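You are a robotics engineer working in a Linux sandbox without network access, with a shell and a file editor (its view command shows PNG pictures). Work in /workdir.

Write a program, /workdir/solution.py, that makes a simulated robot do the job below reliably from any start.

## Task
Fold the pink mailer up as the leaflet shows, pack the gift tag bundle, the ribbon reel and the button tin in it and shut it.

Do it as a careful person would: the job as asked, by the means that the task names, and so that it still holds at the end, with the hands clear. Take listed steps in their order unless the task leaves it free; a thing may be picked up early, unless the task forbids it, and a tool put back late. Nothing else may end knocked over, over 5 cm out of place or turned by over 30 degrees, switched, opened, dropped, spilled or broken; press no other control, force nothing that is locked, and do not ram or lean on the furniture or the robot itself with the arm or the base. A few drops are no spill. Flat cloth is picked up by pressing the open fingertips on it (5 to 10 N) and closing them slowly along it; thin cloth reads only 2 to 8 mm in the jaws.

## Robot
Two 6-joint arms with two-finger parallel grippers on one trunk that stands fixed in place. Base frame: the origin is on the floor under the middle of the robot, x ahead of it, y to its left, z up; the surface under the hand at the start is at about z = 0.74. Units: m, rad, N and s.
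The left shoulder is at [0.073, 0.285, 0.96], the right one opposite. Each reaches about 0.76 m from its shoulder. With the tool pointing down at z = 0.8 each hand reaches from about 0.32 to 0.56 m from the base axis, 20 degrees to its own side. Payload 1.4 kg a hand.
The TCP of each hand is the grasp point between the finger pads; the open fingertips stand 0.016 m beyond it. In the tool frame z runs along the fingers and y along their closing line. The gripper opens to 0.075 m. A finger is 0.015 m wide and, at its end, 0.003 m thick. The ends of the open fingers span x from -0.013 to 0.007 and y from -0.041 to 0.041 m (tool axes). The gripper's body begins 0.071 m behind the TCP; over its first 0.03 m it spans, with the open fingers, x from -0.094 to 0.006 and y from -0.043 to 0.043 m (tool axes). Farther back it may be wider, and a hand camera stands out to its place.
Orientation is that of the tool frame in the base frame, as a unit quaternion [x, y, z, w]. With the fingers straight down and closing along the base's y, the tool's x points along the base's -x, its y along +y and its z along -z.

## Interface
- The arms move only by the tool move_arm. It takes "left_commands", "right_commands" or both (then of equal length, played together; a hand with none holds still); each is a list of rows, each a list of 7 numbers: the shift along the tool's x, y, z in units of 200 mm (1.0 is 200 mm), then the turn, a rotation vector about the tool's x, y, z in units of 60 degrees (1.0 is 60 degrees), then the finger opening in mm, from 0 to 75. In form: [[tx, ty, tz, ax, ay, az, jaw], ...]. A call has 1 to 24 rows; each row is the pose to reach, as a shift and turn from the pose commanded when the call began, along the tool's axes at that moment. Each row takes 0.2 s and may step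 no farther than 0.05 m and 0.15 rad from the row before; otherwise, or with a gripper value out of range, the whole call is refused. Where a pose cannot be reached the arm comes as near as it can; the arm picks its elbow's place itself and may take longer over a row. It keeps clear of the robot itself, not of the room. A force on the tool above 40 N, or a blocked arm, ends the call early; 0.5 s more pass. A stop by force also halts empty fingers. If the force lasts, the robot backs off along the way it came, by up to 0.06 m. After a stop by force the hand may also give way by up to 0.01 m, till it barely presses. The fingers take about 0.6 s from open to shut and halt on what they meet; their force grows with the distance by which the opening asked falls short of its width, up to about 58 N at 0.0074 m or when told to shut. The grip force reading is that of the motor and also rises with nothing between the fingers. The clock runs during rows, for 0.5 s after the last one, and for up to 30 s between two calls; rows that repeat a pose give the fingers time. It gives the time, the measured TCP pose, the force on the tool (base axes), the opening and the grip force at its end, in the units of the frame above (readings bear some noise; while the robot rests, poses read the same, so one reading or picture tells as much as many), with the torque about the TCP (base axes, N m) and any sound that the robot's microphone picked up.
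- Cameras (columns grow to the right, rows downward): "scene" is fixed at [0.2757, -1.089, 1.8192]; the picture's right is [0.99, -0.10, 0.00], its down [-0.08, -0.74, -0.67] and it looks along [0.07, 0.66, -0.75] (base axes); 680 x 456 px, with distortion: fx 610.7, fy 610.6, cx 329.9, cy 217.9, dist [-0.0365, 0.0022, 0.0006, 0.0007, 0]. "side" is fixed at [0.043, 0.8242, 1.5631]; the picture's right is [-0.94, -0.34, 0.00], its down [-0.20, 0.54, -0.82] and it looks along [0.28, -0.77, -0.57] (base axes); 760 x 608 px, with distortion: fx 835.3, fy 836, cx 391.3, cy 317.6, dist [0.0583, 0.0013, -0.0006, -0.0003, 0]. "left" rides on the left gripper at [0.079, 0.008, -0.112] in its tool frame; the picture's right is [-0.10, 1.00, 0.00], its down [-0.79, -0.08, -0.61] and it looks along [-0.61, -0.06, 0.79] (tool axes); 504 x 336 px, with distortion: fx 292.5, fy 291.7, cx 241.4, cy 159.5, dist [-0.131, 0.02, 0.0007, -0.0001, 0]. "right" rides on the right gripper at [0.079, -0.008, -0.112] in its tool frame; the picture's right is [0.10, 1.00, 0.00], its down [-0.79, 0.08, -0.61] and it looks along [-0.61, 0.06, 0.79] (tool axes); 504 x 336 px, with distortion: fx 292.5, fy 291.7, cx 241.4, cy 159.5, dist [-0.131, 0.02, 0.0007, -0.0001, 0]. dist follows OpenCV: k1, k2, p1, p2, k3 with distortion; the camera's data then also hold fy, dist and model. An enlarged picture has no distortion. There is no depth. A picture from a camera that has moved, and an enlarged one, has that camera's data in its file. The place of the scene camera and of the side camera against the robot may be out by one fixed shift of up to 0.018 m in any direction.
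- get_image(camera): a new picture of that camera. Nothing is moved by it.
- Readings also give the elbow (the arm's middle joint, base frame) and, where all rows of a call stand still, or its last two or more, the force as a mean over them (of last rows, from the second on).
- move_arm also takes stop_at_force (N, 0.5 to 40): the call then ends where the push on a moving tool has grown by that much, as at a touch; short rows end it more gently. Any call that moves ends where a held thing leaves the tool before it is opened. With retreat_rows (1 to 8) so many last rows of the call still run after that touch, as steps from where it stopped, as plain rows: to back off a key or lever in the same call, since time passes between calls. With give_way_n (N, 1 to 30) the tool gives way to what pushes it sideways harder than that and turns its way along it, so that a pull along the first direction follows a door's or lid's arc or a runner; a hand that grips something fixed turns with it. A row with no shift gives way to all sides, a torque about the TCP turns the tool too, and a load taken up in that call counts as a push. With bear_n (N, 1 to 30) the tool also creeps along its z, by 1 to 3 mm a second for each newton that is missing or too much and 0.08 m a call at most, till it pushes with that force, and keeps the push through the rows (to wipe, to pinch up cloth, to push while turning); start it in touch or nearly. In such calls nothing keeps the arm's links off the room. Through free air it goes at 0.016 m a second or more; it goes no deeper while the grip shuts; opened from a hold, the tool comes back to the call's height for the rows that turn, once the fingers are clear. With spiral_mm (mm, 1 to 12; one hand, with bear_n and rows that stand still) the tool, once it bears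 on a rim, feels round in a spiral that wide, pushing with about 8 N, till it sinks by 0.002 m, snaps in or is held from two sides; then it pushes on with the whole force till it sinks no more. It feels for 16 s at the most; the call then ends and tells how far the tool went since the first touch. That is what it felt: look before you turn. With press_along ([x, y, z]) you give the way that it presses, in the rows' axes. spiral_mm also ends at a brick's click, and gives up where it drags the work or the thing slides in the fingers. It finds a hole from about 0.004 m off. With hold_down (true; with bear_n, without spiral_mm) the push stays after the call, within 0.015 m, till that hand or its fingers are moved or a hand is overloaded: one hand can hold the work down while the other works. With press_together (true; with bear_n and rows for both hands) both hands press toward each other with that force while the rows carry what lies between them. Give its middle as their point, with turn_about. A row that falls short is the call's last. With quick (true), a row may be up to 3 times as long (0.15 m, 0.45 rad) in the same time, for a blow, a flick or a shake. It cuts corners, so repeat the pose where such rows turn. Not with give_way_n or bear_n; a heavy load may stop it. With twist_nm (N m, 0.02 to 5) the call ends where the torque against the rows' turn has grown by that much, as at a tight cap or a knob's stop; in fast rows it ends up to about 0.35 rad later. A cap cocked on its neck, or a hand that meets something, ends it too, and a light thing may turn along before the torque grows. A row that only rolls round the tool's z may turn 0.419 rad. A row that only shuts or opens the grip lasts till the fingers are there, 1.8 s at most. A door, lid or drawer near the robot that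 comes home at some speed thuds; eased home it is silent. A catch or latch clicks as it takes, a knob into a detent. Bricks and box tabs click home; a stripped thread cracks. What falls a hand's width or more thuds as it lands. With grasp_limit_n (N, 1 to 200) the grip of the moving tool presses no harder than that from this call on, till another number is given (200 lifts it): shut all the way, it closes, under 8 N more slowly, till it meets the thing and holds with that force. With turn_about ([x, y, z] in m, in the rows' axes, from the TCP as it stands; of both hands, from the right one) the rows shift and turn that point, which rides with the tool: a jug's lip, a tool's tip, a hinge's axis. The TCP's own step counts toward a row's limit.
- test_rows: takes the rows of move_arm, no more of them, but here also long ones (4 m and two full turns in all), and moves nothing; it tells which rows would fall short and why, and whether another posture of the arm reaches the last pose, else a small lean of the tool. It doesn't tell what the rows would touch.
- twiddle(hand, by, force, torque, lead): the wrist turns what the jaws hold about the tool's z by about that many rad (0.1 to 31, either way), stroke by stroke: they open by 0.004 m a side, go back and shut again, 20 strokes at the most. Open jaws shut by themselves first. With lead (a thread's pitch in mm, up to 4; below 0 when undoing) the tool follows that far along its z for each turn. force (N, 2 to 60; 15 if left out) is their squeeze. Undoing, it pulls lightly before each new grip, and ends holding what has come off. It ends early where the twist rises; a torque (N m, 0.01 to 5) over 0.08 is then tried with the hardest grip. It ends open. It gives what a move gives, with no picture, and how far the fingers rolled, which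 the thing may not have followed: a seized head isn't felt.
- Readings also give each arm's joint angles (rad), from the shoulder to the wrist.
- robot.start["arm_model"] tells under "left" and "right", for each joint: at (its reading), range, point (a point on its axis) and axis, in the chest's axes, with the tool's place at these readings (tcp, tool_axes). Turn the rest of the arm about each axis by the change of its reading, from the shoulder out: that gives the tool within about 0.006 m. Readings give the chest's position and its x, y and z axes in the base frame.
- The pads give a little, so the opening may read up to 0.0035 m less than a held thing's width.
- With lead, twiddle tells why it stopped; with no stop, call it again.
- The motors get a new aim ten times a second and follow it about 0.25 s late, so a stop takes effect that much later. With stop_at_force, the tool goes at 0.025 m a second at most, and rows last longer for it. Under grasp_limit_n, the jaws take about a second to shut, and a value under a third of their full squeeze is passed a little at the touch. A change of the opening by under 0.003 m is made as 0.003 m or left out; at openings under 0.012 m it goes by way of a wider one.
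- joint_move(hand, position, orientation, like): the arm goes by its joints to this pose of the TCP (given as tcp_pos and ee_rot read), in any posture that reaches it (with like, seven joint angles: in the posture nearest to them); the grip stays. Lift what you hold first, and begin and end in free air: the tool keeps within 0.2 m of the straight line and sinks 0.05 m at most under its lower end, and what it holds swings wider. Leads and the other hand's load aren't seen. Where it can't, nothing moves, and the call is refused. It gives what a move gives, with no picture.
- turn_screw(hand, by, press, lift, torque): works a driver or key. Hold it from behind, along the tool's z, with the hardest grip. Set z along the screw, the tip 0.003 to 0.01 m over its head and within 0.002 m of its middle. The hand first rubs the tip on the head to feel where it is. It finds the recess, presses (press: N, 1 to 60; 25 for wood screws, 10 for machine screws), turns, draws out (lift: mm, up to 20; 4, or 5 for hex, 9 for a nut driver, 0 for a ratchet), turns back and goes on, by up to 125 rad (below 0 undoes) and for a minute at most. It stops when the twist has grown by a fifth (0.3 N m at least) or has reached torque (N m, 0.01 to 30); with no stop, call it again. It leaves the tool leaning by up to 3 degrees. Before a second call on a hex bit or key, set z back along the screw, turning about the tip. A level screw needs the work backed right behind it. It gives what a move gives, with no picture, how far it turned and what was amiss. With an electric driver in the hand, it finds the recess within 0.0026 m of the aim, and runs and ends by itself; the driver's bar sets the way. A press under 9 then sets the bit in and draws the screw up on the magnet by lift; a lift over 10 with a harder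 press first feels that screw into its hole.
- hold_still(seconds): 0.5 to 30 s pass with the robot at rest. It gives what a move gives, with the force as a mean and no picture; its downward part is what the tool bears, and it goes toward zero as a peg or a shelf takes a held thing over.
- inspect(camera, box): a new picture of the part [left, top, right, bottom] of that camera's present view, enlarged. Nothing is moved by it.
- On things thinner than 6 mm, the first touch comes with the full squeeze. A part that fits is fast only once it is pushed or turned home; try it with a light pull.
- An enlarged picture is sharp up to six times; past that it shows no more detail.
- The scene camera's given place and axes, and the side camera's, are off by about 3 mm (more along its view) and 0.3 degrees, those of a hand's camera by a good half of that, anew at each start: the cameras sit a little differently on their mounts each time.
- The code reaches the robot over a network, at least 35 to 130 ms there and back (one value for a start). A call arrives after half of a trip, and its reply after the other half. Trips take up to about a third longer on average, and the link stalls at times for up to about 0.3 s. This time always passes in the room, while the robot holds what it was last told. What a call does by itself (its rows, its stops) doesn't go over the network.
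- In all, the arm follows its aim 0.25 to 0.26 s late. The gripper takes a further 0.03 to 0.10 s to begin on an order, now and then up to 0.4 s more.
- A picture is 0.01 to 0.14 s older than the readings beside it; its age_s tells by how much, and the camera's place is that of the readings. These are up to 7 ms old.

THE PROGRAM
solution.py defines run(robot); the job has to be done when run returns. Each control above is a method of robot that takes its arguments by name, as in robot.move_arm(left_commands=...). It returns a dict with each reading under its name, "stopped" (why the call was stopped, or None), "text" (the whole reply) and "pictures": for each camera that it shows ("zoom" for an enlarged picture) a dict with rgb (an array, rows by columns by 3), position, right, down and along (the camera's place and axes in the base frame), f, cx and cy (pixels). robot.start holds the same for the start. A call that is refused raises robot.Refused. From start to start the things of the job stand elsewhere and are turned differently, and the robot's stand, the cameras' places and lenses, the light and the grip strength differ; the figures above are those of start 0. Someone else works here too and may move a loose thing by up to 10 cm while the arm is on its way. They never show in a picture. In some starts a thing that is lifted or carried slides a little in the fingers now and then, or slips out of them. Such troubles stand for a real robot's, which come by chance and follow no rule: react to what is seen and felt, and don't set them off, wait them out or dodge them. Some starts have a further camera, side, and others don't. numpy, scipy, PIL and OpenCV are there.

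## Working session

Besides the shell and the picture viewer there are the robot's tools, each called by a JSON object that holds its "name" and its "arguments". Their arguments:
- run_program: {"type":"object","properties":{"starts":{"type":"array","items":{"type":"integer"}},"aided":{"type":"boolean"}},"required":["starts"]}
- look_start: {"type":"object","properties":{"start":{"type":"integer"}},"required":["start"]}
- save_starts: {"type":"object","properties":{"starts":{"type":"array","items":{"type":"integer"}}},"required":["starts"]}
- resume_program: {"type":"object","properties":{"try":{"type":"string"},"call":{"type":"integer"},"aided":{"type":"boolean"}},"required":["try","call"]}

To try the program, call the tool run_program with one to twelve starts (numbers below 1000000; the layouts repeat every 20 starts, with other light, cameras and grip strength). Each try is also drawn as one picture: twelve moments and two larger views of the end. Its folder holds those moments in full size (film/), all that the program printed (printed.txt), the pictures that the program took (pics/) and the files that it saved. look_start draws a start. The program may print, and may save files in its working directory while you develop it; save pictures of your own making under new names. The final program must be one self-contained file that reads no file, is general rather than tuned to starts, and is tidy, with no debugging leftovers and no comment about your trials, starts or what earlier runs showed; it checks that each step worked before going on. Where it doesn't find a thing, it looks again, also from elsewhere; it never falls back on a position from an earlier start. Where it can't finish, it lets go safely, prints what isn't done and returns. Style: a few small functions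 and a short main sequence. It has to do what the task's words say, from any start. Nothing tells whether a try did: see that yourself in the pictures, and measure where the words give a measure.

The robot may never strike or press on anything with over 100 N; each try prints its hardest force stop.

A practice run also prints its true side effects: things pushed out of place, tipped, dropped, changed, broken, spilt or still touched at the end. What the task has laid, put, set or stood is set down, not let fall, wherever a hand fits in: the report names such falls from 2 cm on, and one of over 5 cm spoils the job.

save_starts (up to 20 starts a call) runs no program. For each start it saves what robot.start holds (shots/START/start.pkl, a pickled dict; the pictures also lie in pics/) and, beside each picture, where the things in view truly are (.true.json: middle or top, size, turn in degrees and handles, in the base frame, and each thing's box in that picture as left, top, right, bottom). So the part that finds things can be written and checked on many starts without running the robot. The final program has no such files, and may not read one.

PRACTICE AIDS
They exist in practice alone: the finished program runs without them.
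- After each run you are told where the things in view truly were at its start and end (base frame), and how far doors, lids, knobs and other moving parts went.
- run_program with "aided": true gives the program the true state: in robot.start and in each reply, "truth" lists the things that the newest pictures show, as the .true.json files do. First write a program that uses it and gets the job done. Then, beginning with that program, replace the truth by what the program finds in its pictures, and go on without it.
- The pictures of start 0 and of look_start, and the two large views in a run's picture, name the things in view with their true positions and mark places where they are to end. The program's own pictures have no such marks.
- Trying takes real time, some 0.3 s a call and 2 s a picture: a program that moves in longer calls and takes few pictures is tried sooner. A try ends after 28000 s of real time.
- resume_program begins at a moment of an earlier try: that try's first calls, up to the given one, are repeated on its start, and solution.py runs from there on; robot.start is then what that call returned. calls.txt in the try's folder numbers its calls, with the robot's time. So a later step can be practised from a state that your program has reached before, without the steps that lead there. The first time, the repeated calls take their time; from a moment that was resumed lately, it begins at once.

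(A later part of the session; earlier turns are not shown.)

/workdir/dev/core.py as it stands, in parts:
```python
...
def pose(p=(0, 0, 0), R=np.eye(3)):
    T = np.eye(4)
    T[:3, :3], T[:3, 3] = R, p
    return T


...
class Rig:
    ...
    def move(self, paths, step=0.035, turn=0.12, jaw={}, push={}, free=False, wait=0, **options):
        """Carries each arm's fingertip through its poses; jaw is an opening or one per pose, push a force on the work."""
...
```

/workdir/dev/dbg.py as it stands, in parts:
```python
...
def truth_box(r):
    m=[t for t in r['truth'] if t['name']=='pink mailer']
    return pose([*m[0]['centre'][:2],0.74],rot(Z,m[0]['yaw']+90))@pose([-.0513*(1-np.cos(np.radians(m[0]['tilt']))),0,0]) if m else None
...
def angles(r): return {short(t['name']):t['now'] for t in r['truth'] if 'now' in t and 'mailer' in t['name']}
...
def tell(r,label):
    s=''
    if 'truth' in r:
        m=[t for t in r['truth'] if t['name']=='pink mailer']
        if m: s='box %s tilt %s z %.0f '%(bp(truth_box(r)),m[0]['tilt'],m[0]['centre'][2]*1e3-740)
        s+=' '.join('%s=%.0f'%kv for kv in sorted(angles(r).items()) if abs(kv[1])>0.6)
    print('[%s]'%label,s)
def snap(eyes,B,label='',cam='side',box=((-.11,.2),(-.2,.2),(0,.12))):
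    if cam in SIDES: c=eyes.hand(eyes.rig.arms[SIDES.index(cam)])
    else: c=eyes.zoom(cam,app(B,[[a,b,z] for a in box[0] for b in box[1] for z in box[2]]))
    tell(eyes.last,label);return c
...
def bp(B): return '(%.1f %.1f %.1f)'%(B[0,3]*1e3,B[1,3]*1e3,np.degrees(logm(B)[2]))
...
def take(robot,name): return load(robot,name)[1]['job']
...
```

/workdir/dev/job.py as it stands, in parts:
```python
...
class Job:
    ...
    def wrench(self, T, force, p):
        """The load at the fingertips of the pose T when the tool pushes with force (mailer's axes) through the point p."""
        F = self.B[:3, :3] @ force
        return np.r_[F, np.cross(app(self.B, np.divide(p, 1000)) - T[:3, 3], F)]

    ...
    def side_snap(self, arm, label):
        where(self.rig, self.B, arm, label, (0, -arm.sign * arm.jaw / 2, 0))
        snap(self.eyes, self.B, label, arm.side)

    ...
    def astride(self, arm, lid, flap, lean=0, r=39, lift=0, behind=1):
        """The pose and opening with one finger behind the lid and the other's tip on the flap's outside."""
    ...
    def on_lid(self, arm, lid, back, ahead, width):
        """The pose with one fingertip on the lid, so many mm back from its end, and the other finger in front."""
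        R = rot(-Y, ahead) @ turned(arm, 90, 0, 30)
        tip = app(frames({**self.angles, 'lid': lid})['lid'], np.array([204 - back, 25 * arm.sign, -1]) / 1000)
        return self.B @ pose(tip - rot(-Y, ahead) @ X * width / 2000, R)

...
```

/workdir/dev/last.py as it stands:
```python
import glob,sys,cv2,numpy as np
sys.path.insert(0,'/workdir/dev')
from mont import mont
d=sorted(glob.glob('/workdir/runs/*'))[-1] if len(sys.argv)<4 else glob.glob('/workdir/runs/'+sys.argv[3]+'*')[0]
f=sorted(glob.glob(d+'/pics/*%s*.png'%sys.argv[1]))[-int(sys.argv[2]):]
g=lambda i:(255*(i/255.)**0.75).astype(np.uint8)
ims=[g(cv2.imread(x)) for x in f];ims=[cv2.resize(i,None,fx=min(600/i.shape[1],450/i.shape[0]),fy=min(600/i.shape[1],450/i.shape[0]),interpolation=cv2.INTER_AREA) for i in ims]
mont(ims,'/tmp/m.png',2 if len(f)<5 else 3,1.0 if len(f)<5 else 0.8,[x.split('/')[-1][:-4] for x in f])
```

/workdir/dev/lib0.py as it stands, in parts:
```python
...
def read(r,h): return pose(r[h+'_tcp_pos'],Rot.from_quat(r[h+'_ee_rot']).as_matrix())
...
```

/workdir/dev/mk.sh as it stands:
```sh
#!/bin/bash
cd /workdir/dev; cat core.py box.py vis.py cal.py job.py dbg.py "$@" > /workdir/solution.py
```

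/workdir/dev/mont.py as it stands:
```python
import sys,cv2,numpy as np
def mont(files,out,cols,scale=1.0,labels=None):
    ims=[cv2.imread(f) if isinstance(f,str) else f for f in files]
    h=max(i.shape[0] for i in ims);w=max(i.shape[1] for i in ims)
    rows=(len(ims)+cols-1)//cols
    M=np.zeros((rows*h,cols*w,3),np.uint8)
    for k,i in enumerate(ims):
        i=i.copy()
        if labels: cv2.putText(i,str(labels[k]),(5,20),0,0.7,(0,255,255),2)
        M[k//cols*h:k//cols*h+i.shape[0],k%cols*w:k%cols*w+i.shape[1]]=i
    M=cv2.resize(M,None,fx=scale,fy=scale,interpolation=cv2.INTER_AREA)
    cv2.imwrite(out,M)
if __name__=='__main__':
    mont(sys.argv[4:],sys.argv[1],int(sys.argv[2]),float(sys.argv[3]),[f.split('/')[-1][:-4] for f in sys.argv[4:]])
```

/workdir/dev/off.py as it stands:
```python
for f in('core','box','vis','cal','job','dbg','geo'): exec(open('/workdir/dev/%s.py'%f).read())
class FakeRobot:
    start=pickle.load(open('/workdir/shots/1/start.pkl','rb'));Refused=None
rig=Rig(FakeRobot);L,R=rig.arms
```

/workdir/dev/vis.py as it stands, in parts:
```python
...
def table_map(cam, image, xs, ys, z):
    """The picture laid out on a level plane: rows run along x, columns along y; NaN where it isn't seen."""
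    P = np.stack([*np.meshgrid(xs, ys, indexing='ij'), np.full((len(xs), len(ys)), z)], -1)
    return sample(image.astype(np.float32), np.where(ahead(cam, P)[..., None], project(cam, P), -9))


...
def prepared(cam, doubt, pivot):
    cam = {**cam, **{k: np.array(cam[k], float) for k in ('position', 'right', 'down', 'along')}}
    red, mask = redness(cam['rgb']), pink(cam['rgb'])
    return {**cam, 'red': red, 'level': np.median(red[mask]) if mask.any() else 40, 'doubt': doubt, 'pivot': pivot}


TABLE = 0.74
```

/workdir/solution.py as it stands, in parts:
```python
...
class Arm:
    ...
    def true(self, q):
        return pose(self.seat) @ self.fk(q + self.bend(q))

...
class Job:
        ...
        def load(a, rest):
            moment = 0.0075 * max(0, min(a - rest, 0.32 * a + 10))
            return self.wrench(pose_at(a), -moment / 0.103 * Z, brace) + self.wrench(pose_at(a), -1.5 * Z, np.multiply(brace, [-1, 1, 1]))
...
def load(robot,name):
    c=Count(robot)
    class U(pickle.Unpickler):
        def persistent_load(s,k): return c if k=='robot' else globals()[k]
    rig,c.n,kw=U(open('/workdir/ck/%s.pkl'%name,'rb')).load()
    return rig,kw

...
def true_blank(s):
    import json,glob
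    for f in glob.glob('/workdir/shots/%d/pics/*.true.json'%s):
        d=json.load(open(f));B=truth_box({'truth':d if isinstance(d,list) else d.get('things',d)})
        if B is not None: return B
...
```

{"name": "resume_program", "arguments": {"try": "059_start13", "call": 301, "aided": true}}

```text
start 13: the program crashed; ended at 528 s after 18 calls; force stops 0; side effects: mailer lid is still touched; mailer flap is still touched; mailer front is still touched; picture: runs/060_start13/film.png
truly, at the start (base frame, m): pink mailer middle [0.382, 0.0, 0.741], turned -118.0 degrees; gift tag bundle middle [0.508, 0.306, 0.748], turned 60.0 degrees; pink mailer inside top [0.386, -0.002, 0.743], turned -118.0 degrees; ribbon reel middle [0.377, -0.276, 0.748], turned -35.0 degrees; button tin middle [0.462, -0.257, 0.748], turned 83.0 degrees; pink mailer front wall middle [0.314, 0.037, 0.741], turned to 0.0 degrees (shut 90.0, open 0.0); pink mailer left front ear middle [0.368, 0.135, 0.741], turned to -0.0 degrees (shut 90.0, open 0.0); pink mailer right inner wall middle [0.297, -0.158, 0.741], turned to 0.0 degrees (shut 90.0, open 0.0); pink mailer right back ear middle [0.397, -0.135, 0.741], turned to 0.0 degrees (shut 90.0, open 0.0); pink mailer right wall top middle [0.311, -0.132, 0.741], turned to 0.0 degrees (shut 90.0, open 0.0); pink mailer left outer wall middle [0.439, 0.105, 0.741], turned to -0.0 degrees (shut 90.0, open 0.0); pink mailer right lid wing middle [0.471, -0.163, 0.741], turned to 0.0 degrees (shut 90.0, open 0.0); pink mailer right outer wall middle [0.325, -0.106, 0.741], turned to -0.0 degrees (shut 90.0, open 0.0); pink mailer left wall top middle [0.453, 0.132, 0.741], turned to -0.0 degrees (shut 90.0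, open 0.0); pink mailer right front ear middle [0.262, -0.063, 0.741], turned to -0.0 degrees (shut 90.0, open 0.0); pink mailer left inner wall middle [0.467, 0.157, 0.741], turned to 0.0 degrees (shut 90.0, open 0.0)
truly, at the end (base frame, m): pink mailer middle [0.411, 0.004, 0.741], turned -91.0 degrees; gift tag bundle middle [0.508, 0.306, 0.748], turned 60.0 degrees; pink mailer inside top [0.415, 0.004, 0.743], turned -91.0 degrees; ribbon reel middle [0.377, -0.276, 0.748], turned -35.0 degrees; button tin middle [0.462, -0.257, 0.748], turned 83.0 degrees; pink mailer lid middle [0.413, 0.004, 0.808], turned to 73.3 degrees (shut 90.0, open 0.0); pink mailer tuck flap middle [0.365, 0.005, 0.798], turned to 105.1 degrees (shut 90.0, open 0.0); pink mailer right lid wing middle [0.406, -0.077, 0.789], turned to 93.4 degrees (shut 90.0, open 0.0); pink mailer front wall middle [0.358, 0.005, 0.768], turned to 88.1 degrees (shut 90.0, open 0.0); pink mailer right wall top middle [0.409, -0.086, 0.794], turned to 93.2 degrees (shut 90.0, open 0.0); pink mailer right inner wall middle [0.41, -0.082, 0.768], turned to 86.0 degrees (shut 90.0, open 0.0); pink mailer right outer wall middle [0.409, -0.089, 0.768], turned to 89.5 degrees (shut 90.0, open 0.0); pink mailer right back ear middle [0.438, -0.086, 0.766], turned to 89.4 degrees (shut 90.0, open 0.0); pink mailer back wall middle [0.462, 0.003, 0.768], turned to 91.4 degrees (shut 90.0, open 0.0); pink mailer left lid wing middle [0.408, 0.084, 0.79], turned to 96.2 degrees (shut 90.0, open 0.0); pink mailer left wall top middle [0.412, 0.094, 0.795], turned to 87.0 degrees (shut 90.0, open 0.0)
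truly, parts that move: pink mailer front wall turns from 90 (shut) to 0 (open) degrees: 0 at the start, 0 to 90.7 on the way, 88.1 at the end; pink mailer left front ear turns from 90 (shut) to 0 (open) degrees: -0 at the start, -0 to -0 on the way, -0 at the end; pink mailer right inner wall turns from 90 (shut) to 0 (open) degrees: 0 at the start, 0 to 86 on the way, 86 at the end; pink mailer right back ear turns from 90 (shut) to 0 (open) degrees: 0 at the start, 0 to 89.5 on the way, 89.4 at the end; pink mailer right wall top turns from 90 (shut) to 0 (open) degrees: 0 at the start, 0 to 93.4 on the way, 93.2 at the end; pink mailer left outer wall turns from 90 (shut) to 0 (open) degrees: -0 at the start, -0 to 89.5 on the way, 89.5 at the end; pink mailer right lid wing turns from 90 (shut) to 0 (open) degrees: 0 at the start, 0 to 93.5 on the way, 93.4 at the end; pink mailer right outer wall turns from 90 (shut) to 0 (open) degrees: -0 at the start, -0 to 89.5 on the way, 89.5 at the end
 ba=91 fr=90 li=6 tufl=123
(441.4 -6.3 0.1)
   lid 18 r tip [ -3.8 -29.2 118.6] err [-1.9 -4.3 -4.9] F [6.6 3.3 2.7] w32.6
[lid 18] box (423.0 -8.0 0.0) tilt 0 z 1 Lin=92 Lliwi=96 Lto=87 Rbaea=89 Rin=86 Rliwi=93 Rou=90 Rto=93 ba=91 fr=90 li=10 tufl=142
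   lid 34 r tip [-20.9 -25.8 103.2] err [-2.2 -0.6 -2.8] F [5.9 3.7 0.9] w32.8
[lid 34] box (413.0 -10.0 2.0) tilt 1 z 2 Lliwi=96 Lto=87 Rbaea=89 Rfrea=89 Rin=86 Rliwi=93 Rou=90 Rto=93 ba=92 fr=90 li=28 tufl=138
   lid 50 r tip [-31.  -27.8  83.7] err [-1.1 -2.5 -0.7] F [-0.1 -0.7  7. ] w32.8
[lid 50] box (403.0 -13.0 3.0) tilt 0 z 1 Lliwi=96 Rbaea=89 Rfrea=89 Rin=86 Rliwi=93 Rou=90 Rto=93 ba=91 fr=90 li=44 tufl=137
   lid 62 r tip [-30.3 -24.4  73.4] err [3.6 0.5 7. ] F [ 0.8 -1.9  7. ] w33.0
[lid 62] box (398.0 -14.0 3.0) tilt 0 z 1 Lliwi=96 Rbaea=89 Rfrea=89 Rin=86 Rliwi=93 Rou=90 Rto=93 ba=91 fr=90 li=52 tufl=136
   lid 70 r tip [-32.6 -23.6  60.6] err [2.1 1.3 6.3] F [ 0.2 -0.9  7.3] w36.3
[lid 70] box (399.0 -14.0 3.0) tilt 0 z 1 Lliwi=96 Lto=87 Rbaea=89 Rin=86 Rliwi=93 Rou=90 Rto=93 ba=91 fr=90 li=63 tufl=128
   lid 76 r tip [-40.7 -19.2  65.5] err [20.6  5.3 16.6] F [-4.8 -2.1  7.4] w57.2
[lid 76] box (404.0 -10.0 2.0) tilt 0 z 1 Lliwi=96 Rbaea=89 Rfrea=90 Rin=86 Rliwi=93 Rou=90 Rto=93 ba=91 fr=90 li=51 tufl=98
   lid 84 r tip [-40.4 -14.7  70.8] err [29.8  9.8 24.8] F [-5.6 -4.3  9.6] w60.1
[lid 84] box (411.0 -1.0 1.0) tilt 0 z 1 Lliwi=96 Rbaea=89 Rfrea=90 Rin=86 Rliwi=93 Rou=90 Rto=93 ba=91 fr=90 li=48 tufl=97
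   lid 92 r tip [-37.6 -14.1  66.5] err [34.7 10.4 25.2] F [-4.9 -4.1  9.5] w59.4
[lid 92] box (414.0 5.0 -1.0) tilt 0 z 2 Lliwi=96 Lto=87 Rbaea=90 Rin=86 Rliwi=93 Rou=90 Rto=93 ba=92 fr=90 li=53 tufl=113
   HEARD stops so far 1
STOP stopped in row 7 (right hand): the arm was blocked (hand on something outside); the commanded pose is now the measured one
Traceback (most recent call last):
  File "solution.py", line 1098, in run
    rig.move({arm: arm.goal}, push={arm: -12 * Z}, wait=5); self.side_snap(arm, 'pressed')
    ~~~~~~~~^^^^^^^^^^^^^^^^^^^^^^^^^^^^^^^^^^^^^^^^^^^^^^
  File "solution.py", line 262, in move
    ok = self.play(commands, jaws, **options)
  File "solution.py", line 236, in play
    raise Failed('a move was cut short')
<run_path>.Failed: a move was cut short
```

```bash
cd /workdir; cat > dev/h3.py <<'E'
def track(job,R,label,move=True):
    job.side_snap(R,label)
    if move: job.B=job.gauge@truth_box(job.eyes.last)
def run(robot):
    job=take(robot,'a9');rig=job.rig;L,R=rig.arms;self=job;arm=R
    job.side_snap(R,'alone');job.gauge=pose((job.B-truth_box(job.eyes.last))[:3,3]);print(bp(job.B))
    for lids in ((12, 18,26,34), (42, 50)):
        path, widths = zip(*[self.astride(arm, a, 124, max(0, a - 40), 36, 1, 0) for a in lids])
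        rig.move({arm: list(path)}, jaw={arm: widths}, push={arm: [self.wrench(T, -2.5 * Z, (-51, -25, 0)) for T in path]}, step=0.01); track(job,R,'lid %d' % lids[-1])
    keys = np.array([(60, 34, 38, 33), (72, 34, 28, 33), (75, 34, 14, 46), (83, 34, 10, 58), (92,34,10,58)])
    for k in keys:
        rig.move({arm: self.on_lid(arm, *k)}, jaw={arm: [k[3]]}, push={arm: -4.5 * Z}, step=0.006); track(job,R,'lid %d' % k[0])
    rig.move({arm: arm.goal}, push={arm: -12 * Z}, wait=5); self.side_snap(arm, 'pressed')
    rig.move({arm: [pose([0, 0, z]) @ arm.goal for z in (0, 0.015, 0.09)]}, step=0.01); self.side_snap(arm, 'free')
    snap(job.eyes,job.B,'','side',((-.07,.07),(-.13,.13),(0,.2)))
E
python3 - <<'E'
s=open('/workdir/dev/dbg.py').read()
s=s.replace("""for kv in sorted(angles(r).items()) if abs(kv[1])>0.6)""","""for kv in sorted(angles(r).items()) if abs(kv[1])>0.6 and not (kv[0][1:] in('baea','frea','in','ou','to') and 84<kv[1]<96))""")
open('/workdir/dev/dbg.py','w').write(s)
E
dev/mk.sh h3.py
```

```text
(no output)
```

{"name": "resume_program", "arguments": {"try": "059_start13", "call": 301, "aided": true}}

```text
start 13: the program ran to its end; ended at 531 s after 20 calls; force stops 0; side effects: none; picture: runs/061_start13/film.png
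truly, at the start (base frame, m): pink mailer middle [0.382, 0.0, 0.741], turned -118.0 degrees; gift tag bundle middle [0.508, 0.306, 0.748], turned 60.0 degrees; pink mailer inside top [0.386, -0.002, 0.743], turned -118.0 degrees; ribbon reel middle [0.377, -0.276, 0.748], turned -35.0 degrees; button tin middle [0.462, -0.257, 0.748], turned 83.0 degrees; pink mailer front wall middle [0.314, 0.037, 0.741], turned to 0.0 degrees (shut 90.0, open 0.0); pink mailer left front ear middle [0.368, 0.135, 0.741], turned to -0.0 degrees (shut 90.0, open 0.0); pink mailer right inner wall middle [0.297, -0.158, 0.741], turned to 0.0 degrees (shut 90.0, open 0.0); pink mailer right back ear middle [0.397, -0.135, 0.741], turned to 0.0 degrees (shut 90.0, open 0.0); pink mailer right wall top middle [0.311, -0.132, 0.741], turned to 0.0 degrees (shut 90.0, open 0.0); pink mailer left outer wall middle [0.439, 0.105, 0.741], turned to -0.0 degrees (shut 90.0, open 0.0); pink mailer right lid wing middle [0.471, -0.163, 0.741], turned to 0.0 degrees (shut 90.0, open 0.0); pink mailer right outer wall middle [0.325, -0.106, 0.741], turned to -0.0 degrees (shut 90.0, open 0.0); pink mailer left wall top middle [0.453, 0.132, 0.741], turned to -0.0 degrees (shut 90.0, open 0.0); pink mailer right front ear middle [0.262, -0.063, 0.741], turned to -0.0 degrees (shut 90.0, open 0.0); pink mailer left inner wall middle [0.467, 0.157, 0.741], turned to 0.0 degrees (shut 90.0, open 0.0)
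truly, at the end (base frame, m): pink mailer middle [0.389, -0.021, 0.741], turned -91.0 degrees; gift tag bundle middle [0.508, 0.306, 0.748], turned 60.0 degrees; pink mailer inside top [0.393, -0.021, 0.743], turned -91.0 degrees; ribbon reel middle [0.377, -0.276, 0.748], turned -35.0 degrees; button tin middle [0.462, -0.257, 0.748], turned 83.0 degrees; pink mailer lid middle [0.389, -0.021, 0.792], turned to 91.2 degrees (shut 90.0, open 0.0); pink mailer right wall top middle [0.387, -0.111, 0.794], turned to 93.2 degrees (shut 90.0, open 0.0); pink mailer front wall middle [0.337, -0.019, 0.768], turned to 89.0 degrees (shut 90.0, open 0.0); pink mailer tuck flap middle [0.34, -0.019, 0.767], turned to 88.4 degrees (shut 90.0, open 0.0); pink mailer right lid wing middle [0.388, -0.101, 0.773], turned to 93.4 degrees (shut 90.0, open 0.0); pink mailer right front ear middle [0.358, -0.11, 0.767], turned to 89.4 degrees (shut 90.0, open 0.0); pink mailer right inner wall middle [0.387, -0.107, 0.768], turned to 86.0 degrees (shut 90.0, open 0.0); pink mailer right outer wall middle [0.387, -0.114, 0.768], turned to 89.5 degrees (shut 90.0, open 0.0); pink mailer right back ear middle [0.416, -0.111, 0.766], turned to 89.4 degrees (shut 90.0, open 0.0); pink mailer back wall middle [0.44, -0.022, 0.768], turned to 91.4 degrees (shut 90.0, open 0.0); pink mailer left wall top middle [0.391, 0.07, 0.795], turned to 87.0 degrees (shut 90.0, open 0.0)
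truly, parts that move: pink mailer front wall turns from 90 (shut) to 0 (open) degrees: 0 at the start, 0 to 89.8 on the way, 89 at the end; pink mailer left front ear turns from 90 (shut) to 0 (open) degrees: -0 at the start, -0 to -0 on the way, -0 at the end; pink mailer right inner wall turns from 90 (shut) to 0 (open) degrees: 0 at the start, 0 to 86 on the way, 86 at the end; pink mailer right back ear turns from 90 (shut) to 0 (open) degrees: 0 at the start, 0 to 89.4 on the way, 89.4 at the end; pink mailer right wall top turns from 90 (shut) to 0 (open) degrees: 0 at the start, 0 to 93.4 on the way, 93.2 at the end; pink mailer left outer wall turns from 90 (shut) to 0 (open) degrees: -0 at the start, -0 to -0 on the way, -0 at the end; pink mailer right lid wing turns from 90 (shut) to 0 (open) degrees: 0 at the start, 0 to 93.4 on the way, 93.4 at the end; pink mailer right outer wall turns from 90 (shut) to 0 (open) degrees: -0 at the start, -0 to 89.5 on the way, 89.5 at the end
   alone r tip [  9.3 -24.6 133. ] err [-6.7 -1.5 -4. ] F [-0.2  0.   6.8] w35.0
[alone] box (437.0 -2.0 0.0) tilt 0 z 1 Lliwi=96 Rliwi=93 ba=91 fr=90 li=6 tufl=123
(441.4 -6.3 0.1)
   lid 34 r tip [-22.1 -29.2 102.1] err [-3.4 -4.  -3.8] F [4.  2.9 1.9] w31.5
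[lid 34] box (420.0 -8.0 1.0) tilt 0 z 1 Lliwi=96 Rliwi=93 ba=92 fr=90 li=27 tufl=144
   lid 50 r tip [-28.1 -25.5  88.5] err [ 1.7 -0.7  4.3] F [ 1.1 -0.7  7.4] w31.7
[lid 50] box (408.0 -11.0 2.0) tilt 0 z 1 Lliwi=96 Rliwi=93 ba=92 fr=90 li=38 tufl=140
   lid 60 r tip [-33.  -22.8  68.7] err [-4.2  2.3 -1.6] F [1.2 0.6 6.3] w31.9
[lid 60] box (408.0 -11.0 1.0) tilt 0 z 1 Lliwi=96 Rliwi=93 ba=92 fr=90 li=61 tufl=131
   lid 72 r tip [-42.  -24.7  58.8] err [-3.8  0.3 -4.1] F [-3.7 -2.6  3.3] w31.9
[lid 72] box (406.0 -12.0 1.0) tilt 0 z 1 Lliwi=96 Rliwi=93 ba=92 fr=90 li=76 tufl=122
   lid 75 r tip [-55.6 -26.1  60.9] err [-0.8 -1.3 -3. ] F [-4.8 -3.3  3.6] w46.2
[lid 75] box (399.0 -15.0 0.0) tilt 0 z 1 Lliwi=96 Rliwi=93 ba=91 fr=89 li=79 tufl=99
   lid 83 r tip [-71.6 -26.9  54.2] err [-2.2 -2.  -2.2] F [0.7 0.8 4.3] w58.7
[lid 83] box (391.0 -19.0 -1.0) tilt 0 z 1 Lliwi=96 Rliwi=93 ba=91 fr=89 li=85 tufl=94
   lid 92 r tip [-63.7 -22.9  46.8] err [6.6 1.9 1.5] F [5.2 1.6 2.7] w58.7
[lid 92] box (391.0 -20.0 -1.0) tilt 0 z 1 Lliwi=96 Rliwi=93 ba=91 fr=89 li=91 tufl=89
   pressed r tip [-67.3 -24.   45. ] err [ 3.  -0.1 -0.7] F [4.1 2.3 8.4] w59.0
[pressed] box (390.0 -20.0 -1.0) tilt 0 z 1 Lliwi=96 Rliwi=93 ba=91 fr=89 li=91 tufl=88
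   free r tip [-70.4 -23.8 134.8] err [ 0.1  0.2 -1.4] F [-0.3 -1.3 -5.1] w58.5
[free] box (389.0 -21.0 -1.0) tilt 0 z 1 Rliwi=93 ba=91 fr=89 li=91 tufl=88
[] box (389.0 -21.0 -1.0) tilt 0 z 1 Rliwi=93 ba=91 fr=89 li=91 tufl=88
```

```bash
cd /workdir
cp dev/h3.py dev/h3_ok.py; python3 dev/last.py zoom 1
```

```text
(no output)
```

View /workdir/runs/061_start13/film.png

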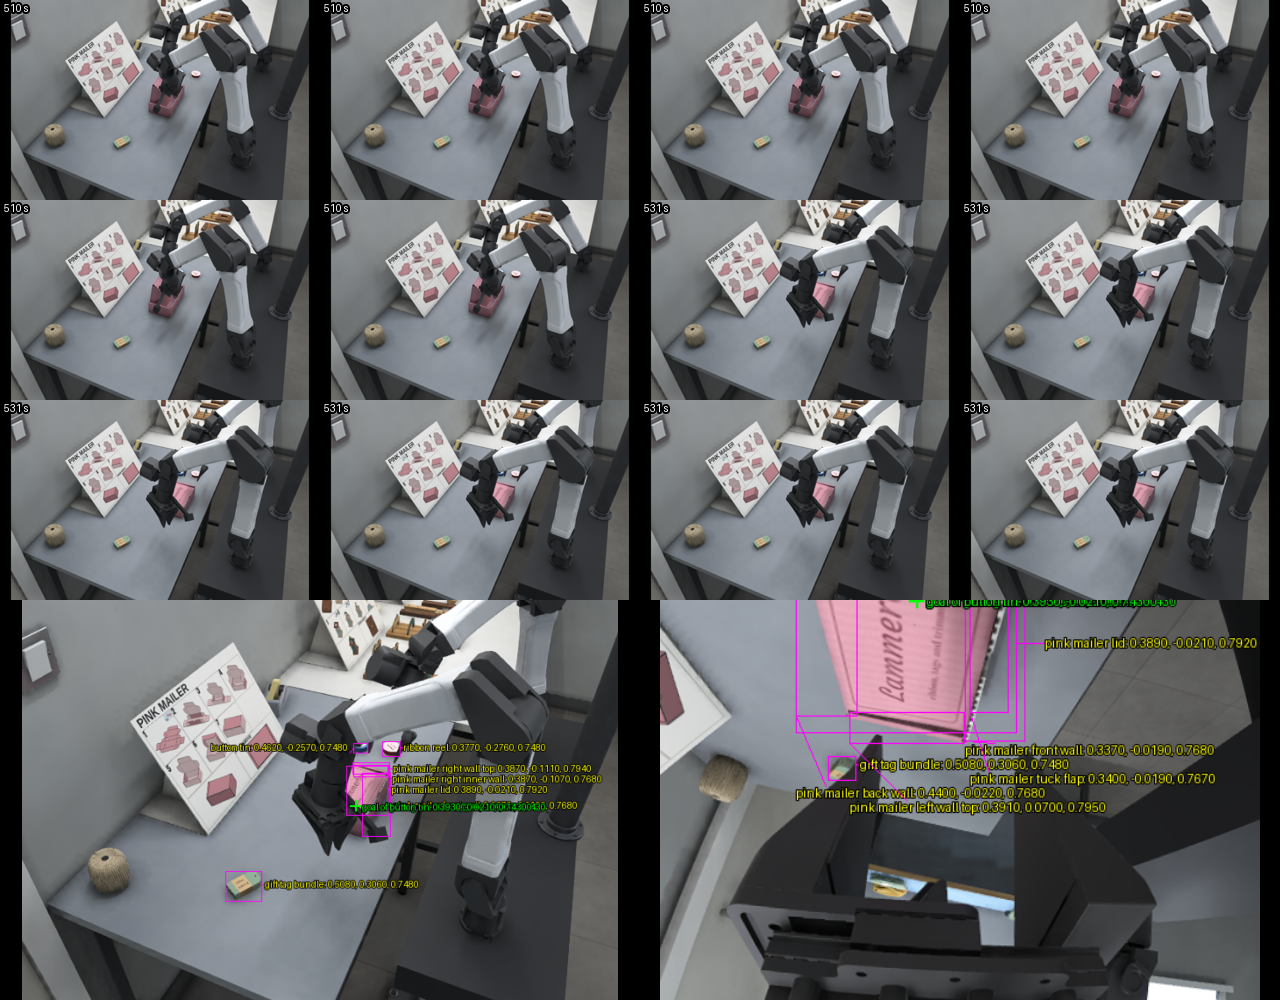

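```bash
cd /workdir; cat dev/e10.py dev/g5.py dev/g7.py dev/h2.py; sed -n '/^def run/,$p' runs/057_start13/solution.py; sed -n '/^def run/,$p' runs/037_start13/solution.py; cat > /tmp/lay.py <<'E'
exec(open('/workdir/dev/off.py').read())
import json,glob
def things(s):
    o={}
    for f in glob.glob('/workdir/shots/%d/pics/*.true.json'%s):
        d=json.load(open(f))
        for t in (d if isinstance(d,list) else d.get('things',d)): o[t['name']]=t
    return o
if __name__=='__main__':
  for s in range(20):
    o=things(s);st=pickle.load(open('/workdir/shots/%d/start.pkl'%s,'rb'))
    B=true_blank(s)
    print(s,bp(B),' '.join('%s(%.0f %.0f %.0f)'%(k[:3],o[k]['centre'][0]*1e3,o[k]['centre'][1]*1e3,o[k]['yaw']) for k in('gift tag bundle','ribbon reel','button tin') if k in o),' '.join('%s(%.1f %.1f %.1f)'%(k[:2],*c['position']) for k,c in st['pictures'].items() if k in('scene','side')),[k for k in o if 'mailer' not in k and k not in('gift tag bundle','ribbon reel','button tin')])
E
python3 /tmp/lay.py
```

```text
def run(robot):
    rig=Rig(Count(robot));eyes=Eyes(rig);L,R=rig.arms;Bt=truth_box(robot.start);print('true',bp(Bt))
    B,v=find_blank(eyes.fixed.values());print(bp(B),v)
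    rig.move({a:easy(a,np.array([.31,B[1,3]/2+.17*a.sign,.93])) for a in rig.arms},free=True)
    B=survey(rig,eyes,B,[((-40,110,130),-20,10,0),((0,110,80),-70,20,0)])
    x0=float(np.clip(Bt[0,3]+.02,.345,.41))
    B=drag(rig,B,pose([x0,0,TABLE]));print('dragged',bp(B))
    B=survey(rig,eyes,B,[((-30,110,80),0,0,40),((-40,120,70),35,0,0),((40,100,50),0,35,0),((-60,100,70),-90,5,15),((-20,150,100),0,10,0),((0,70,40),-40,40,0)])
    print('true',bp(truth_box(eyes.last)))
    save(rig,'cal%d'%(Bt[0,3]*1000+.5),eyes=eyes,B=B,Bt=[Bt,truth_box(eyes.last)])
def run(robot):
    job=take(robot,'a3');rig=job.rig;L,R=rig.arms
    job.fold_back(L,R)
    job.look([L,R]);snap(job.eyes,job.B,'rest','scene')
    keep(job,'a4')
def run(robot):
    job=take(robot,'a4');rig=job.rig;L,R=rig.arms
    rig.move({L:job.at(L,(20,230,110),60,0,35)},free=True)
    job.hold_front(R,pose([.42,0,TABLE]))
    for a,o in((L,R),(R,L)):
        rig.move({a:job.at(a,(-40,190,90),20,10,30)},free=True)
        rig.move({a:job.at(a,(-60,180,80),-62,20,31)},free=True)
        job.look([a])
        job.held=inv(job.B)@o.tip()
        job.fold_ear(a,'front')
        job.fold_ear(a,'back')
        rig.move({a:job.at(a,(-30,190,80),-40,15,31)},free=True)
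        if a is L:
            rig.move({L:job.at(L,(-50,150,120),60,0,35)},free=True)
            job.release(R,Z)
            rig.move({R:job.at(R,(-50,170,110),20,10,30)},free=True)
            job.look([L,R])
            job.hold_front(L,pose([.42,0,TABLE]))
    job.look([R])
    keep(job,'a6')
    job.right_back(R)
    job.fold_side(R);arm=R
    keep(job,'a6c')
    for i in range(9,15):
        job.roll(R,job.ROLL[i:i+1]);job.side_snap(arm,str(i))
    rig.move({arm:arm.goal},push={arm:-3*Z},jaw={arm:0},wait=4,grasp_limit_n=20);job.side_snap(arm,'hard')
    rig.move({arm:arm.goal},jaw={arm:28},wait=2);job.side_snap(arm,'open')
def run(robot):
    job=take(robot,'a6e');rig=job.rig;L,R=rig.arms
    job.seat_tab(R)
    rig.move({R:job.at(R,(-50,150,120),60,0,35)},free=True)
    job.release(L,Z)
    rig.move({L:job.at(L,(-50,170,110),20,10,30)},free=True)
    job.look([L,R])
    job.hold_front(R,pose([.42,0,TABLE]))
    job.look([L]);job.held=inv(job.B)@R.tip()
    keep(job,'a6f');job.fold_side(L)
    rig.move({L:job.at(L,(-50,170,110),20,10,30)},free=True)
    job.look([L])
    keep(job,'a7')
    snap(job.eyes,job.B,'','side',((-.07,.07),(-.13,.13),(0,.2)))
    snap(job.eyes,job.B,'','scene',((-.07,.07),(-.13,.13),(0,.2)))
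def run(robot):
    job=take(robot,'a7');rig=job.rig;L,R=rig.arms
    job.held=inv(job.B)@R.tip()
    job.start_wing(L)
    job.fold_wing(L)
    rig.move({L:job.at(L,(-50,150,120),60,0,35)},free=True)
    job.release(R,Z)
    rig.move({R:job.at(R,(-50,170,110),20,10,30)},free=True)
    job.look([L,R])
    job.hold_front(L,pose([.44,0,TABLE]))
    job.look([R]);job.held=inv(job.B)@L.tip()
    job.start_wing(R)
    job.fold_wing(R)
    rig.move({R:job.at(R,(10,150,190),70,10,45)},free=True)
    job.look([R]);job.held=inv(job.B)@L.tip()
    keep(job,'a8')
    job.start_flap(R)
    job.fold_flap(R)
    job.follow()
    job.release(L,unit(Z-L.goal[:3,2]));rig.move({L:job.park(L)},free=True)
    keep(job,'a9')
    snap(job.eyes,job.B,'','side',((-.07,.07),(-.13,.13),(0,.2)))
    job.shut(R)
    snap(job.eyes,job.B,'','side',((-.07,.07),(-.13,.13),(0,.2)))
def run(robot):
    job=job_from(robot,'std382');rig=job.rig;L,R=rig.arms
    rig.move({L:job.park(L)},free=True)
    job.flip(R,(-39,40),90,(-1,0),1,66,30)
    job.flip(R,(-15,140),0,(0,-1),-1,65,36)
    rig.move({R:job.park(R)},free=True)
    job.flip(L,(-15,140),0,(0,-1),-1,65,36)
    job.look([L])
    keep(job,'a1')
    job.hold(L,(85,60),(90,0,30))
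    job.rock_base(R,62)
    job.let_go(L)
    job.look([R]);snap(job.eyes,job.B,'rest','scene')
    keep(job,'a2')
0 (334.0 -105.0 -4.0) gif(321 162 -96) rib(456 -371 135) but(429 -527 -59) sc(0.3 -1.1 1.8) si(0.0 0.8 1.6) ['cage door']
1 (405.0 -36.0 -13.0) gif(417 226 -166) rib(456 -340 -132) but(591 -317 127) sc(-0.0 0.8 1.5) si(0.7 -0.7 1.3) []
2 (323.0 -71.0 2.0) gif(275 243 82) rib(437 -261 76) but(340 -343 172) sc(0.1 0.6 1.4) si(-0.1 1.2 1.9) []
3 (390.0 101.0 1.0) gif(385 432 170) rib(351 -343 -16) but(357 -256 14) sc(-0.0 1.0 1.5) si(-0.9 1.4 2.0) []
4 (348.0 -109.0 -4.0) gif(567 125 178) rib(420 -372 -167) but(452 -490 101) sc(0.3 0.5 1.4) si(0.5 -0.9 1.4) []
5 (342.0 -164.0 33.0) gif(496 128 -170) rib(336 -568 -93) but(550 -472 -31) sc(0.6 0.5 1.9) si(0.2 -0.8 1.5) []
6 (325.0 -115.0 13.0) gif(388 77 170) rib(343 -409 61) but(423 -360 21) sc(-0.2 -1.1 2.1) si(0.7 -0.6 1.5) []
7 (439.0 -230.0 -9.0) gif(649 13 -175) rib(337 -422 146) but(465 -520 70) sc(0.1 -0.9 1.3) si(-0.1 -1.5 1.7) []
8 (397.0 -25.0 10.0) gif(633 280 -7) rib(592 -249 -82) but(410 -328 -14) sc(-0.3 -0.8 2.2) si(0.1 0.6 1.4) ['cage door', 'cage side', 'slotted stand']
9 (492.0 74.0 -44.0) gif(577 423 -75) rib(420 -248 -19) but(509 -257 -154) sc(0.2 0.7 1.4) si(-0.2 1.3 1.7) []
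10 (298.0 -41.0 -8.0) gif(481 214 -106) rib(518 -230 39) but(461 -326 74) sc(0.1 0.8 1.7) si(0.7 0.5 1.4) []
11 (339.0 -37.0 8.0) gif(522 272 -171) rib(521 -421 140) but(308 -310 10) sc(0.2 0.7 1.3) si(0.2 -0.8 1.4) []
12 (432.0 24.0 23.0) gif(373 300 -13) rib(617 -293 -128) but(396 -285 -16) sc(0.8 -0.6 1.4) si(-0.3 1.1 1.9) []
13 (382.0 0.0 -28.0) gif(508 306 60) rib(377 -276 -35) but(462 -257 83) sc(0.1 0.9 1.6) si(0.7 0.6 1.4) []
14 (426.0 -118.0 10.0) gif(508 200 -51) rib(472 -445 38) but(360 -365 -28) sc(0.2 0.8 1.6) si(0.7 0.4 1.5) []
15 (335.0 102.0 10.0) gif(433 305 99) rib(457 -144 95) but(476 -279 139) sc(0.1 0.8 1.7) si(0.7 0.5 1.5) ['cage door', 'cage side']
16 (388.0 -94.0 -1.0) gif(528 182 -65) rib(420 -431 16) but(571 -375 -22) sc(-0.1 1.1 1.8) si(0.2 0.5 1.4) []
17 (398.0 20.0 -16.0) gif(631 214 74) rib(407 -301 -34) but(663 -326 83) sc(0.3 0.4 1.6) si(0.7 -1.3 1.9) []
18 (274.0 33.0 16.0) gif(354 294 140) rib(241 -234 152) but(258 -353 28) sc(-0.0 1.0 1.5) si(0.2 -1.1 1.5) []
19 (366.0 72.0 1.0) gif(468 291 164) rib(290 -251 -34) but(565 -272 -165) sc(0.1 0.7 1.3) si(-0.1 -1.3 1.7) []
```

```bash
cd /workdir; cat > /tmp/top.py <<'E'
exec(open('/tmp/lay.py').read().split("if __name__")[0])
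import sys
ims=[]
xs=np.arange(.95,.15,-.0032);ys=np.arange(.62,-.68,-.0032)
for s in range(20):
    st=pickle.load(open('/workdir/shots/%d/start.pkl'%s,'rb'))
    c=prepared(st['pictures']['scene'],None,None)
    im=np.dstack([np.nan_to_num(table_map(c,c['rgb'][...,k],xs,ys,TABLE)) for k in(2,1,0)])
    im=(255*(im/255)**.8).astype(np.uint8).copy();cv2.putText(im,str(s),(5,20),0,.7,(0,255,255),2);ims.append(im)
cv2.imwrite('/tmp/m.png',np.vstack([np.hstack(ims[i:i+4]) for i in range(0,20,4)]))
E
python3 /tmp/top.py
```

```text
(no output)
```

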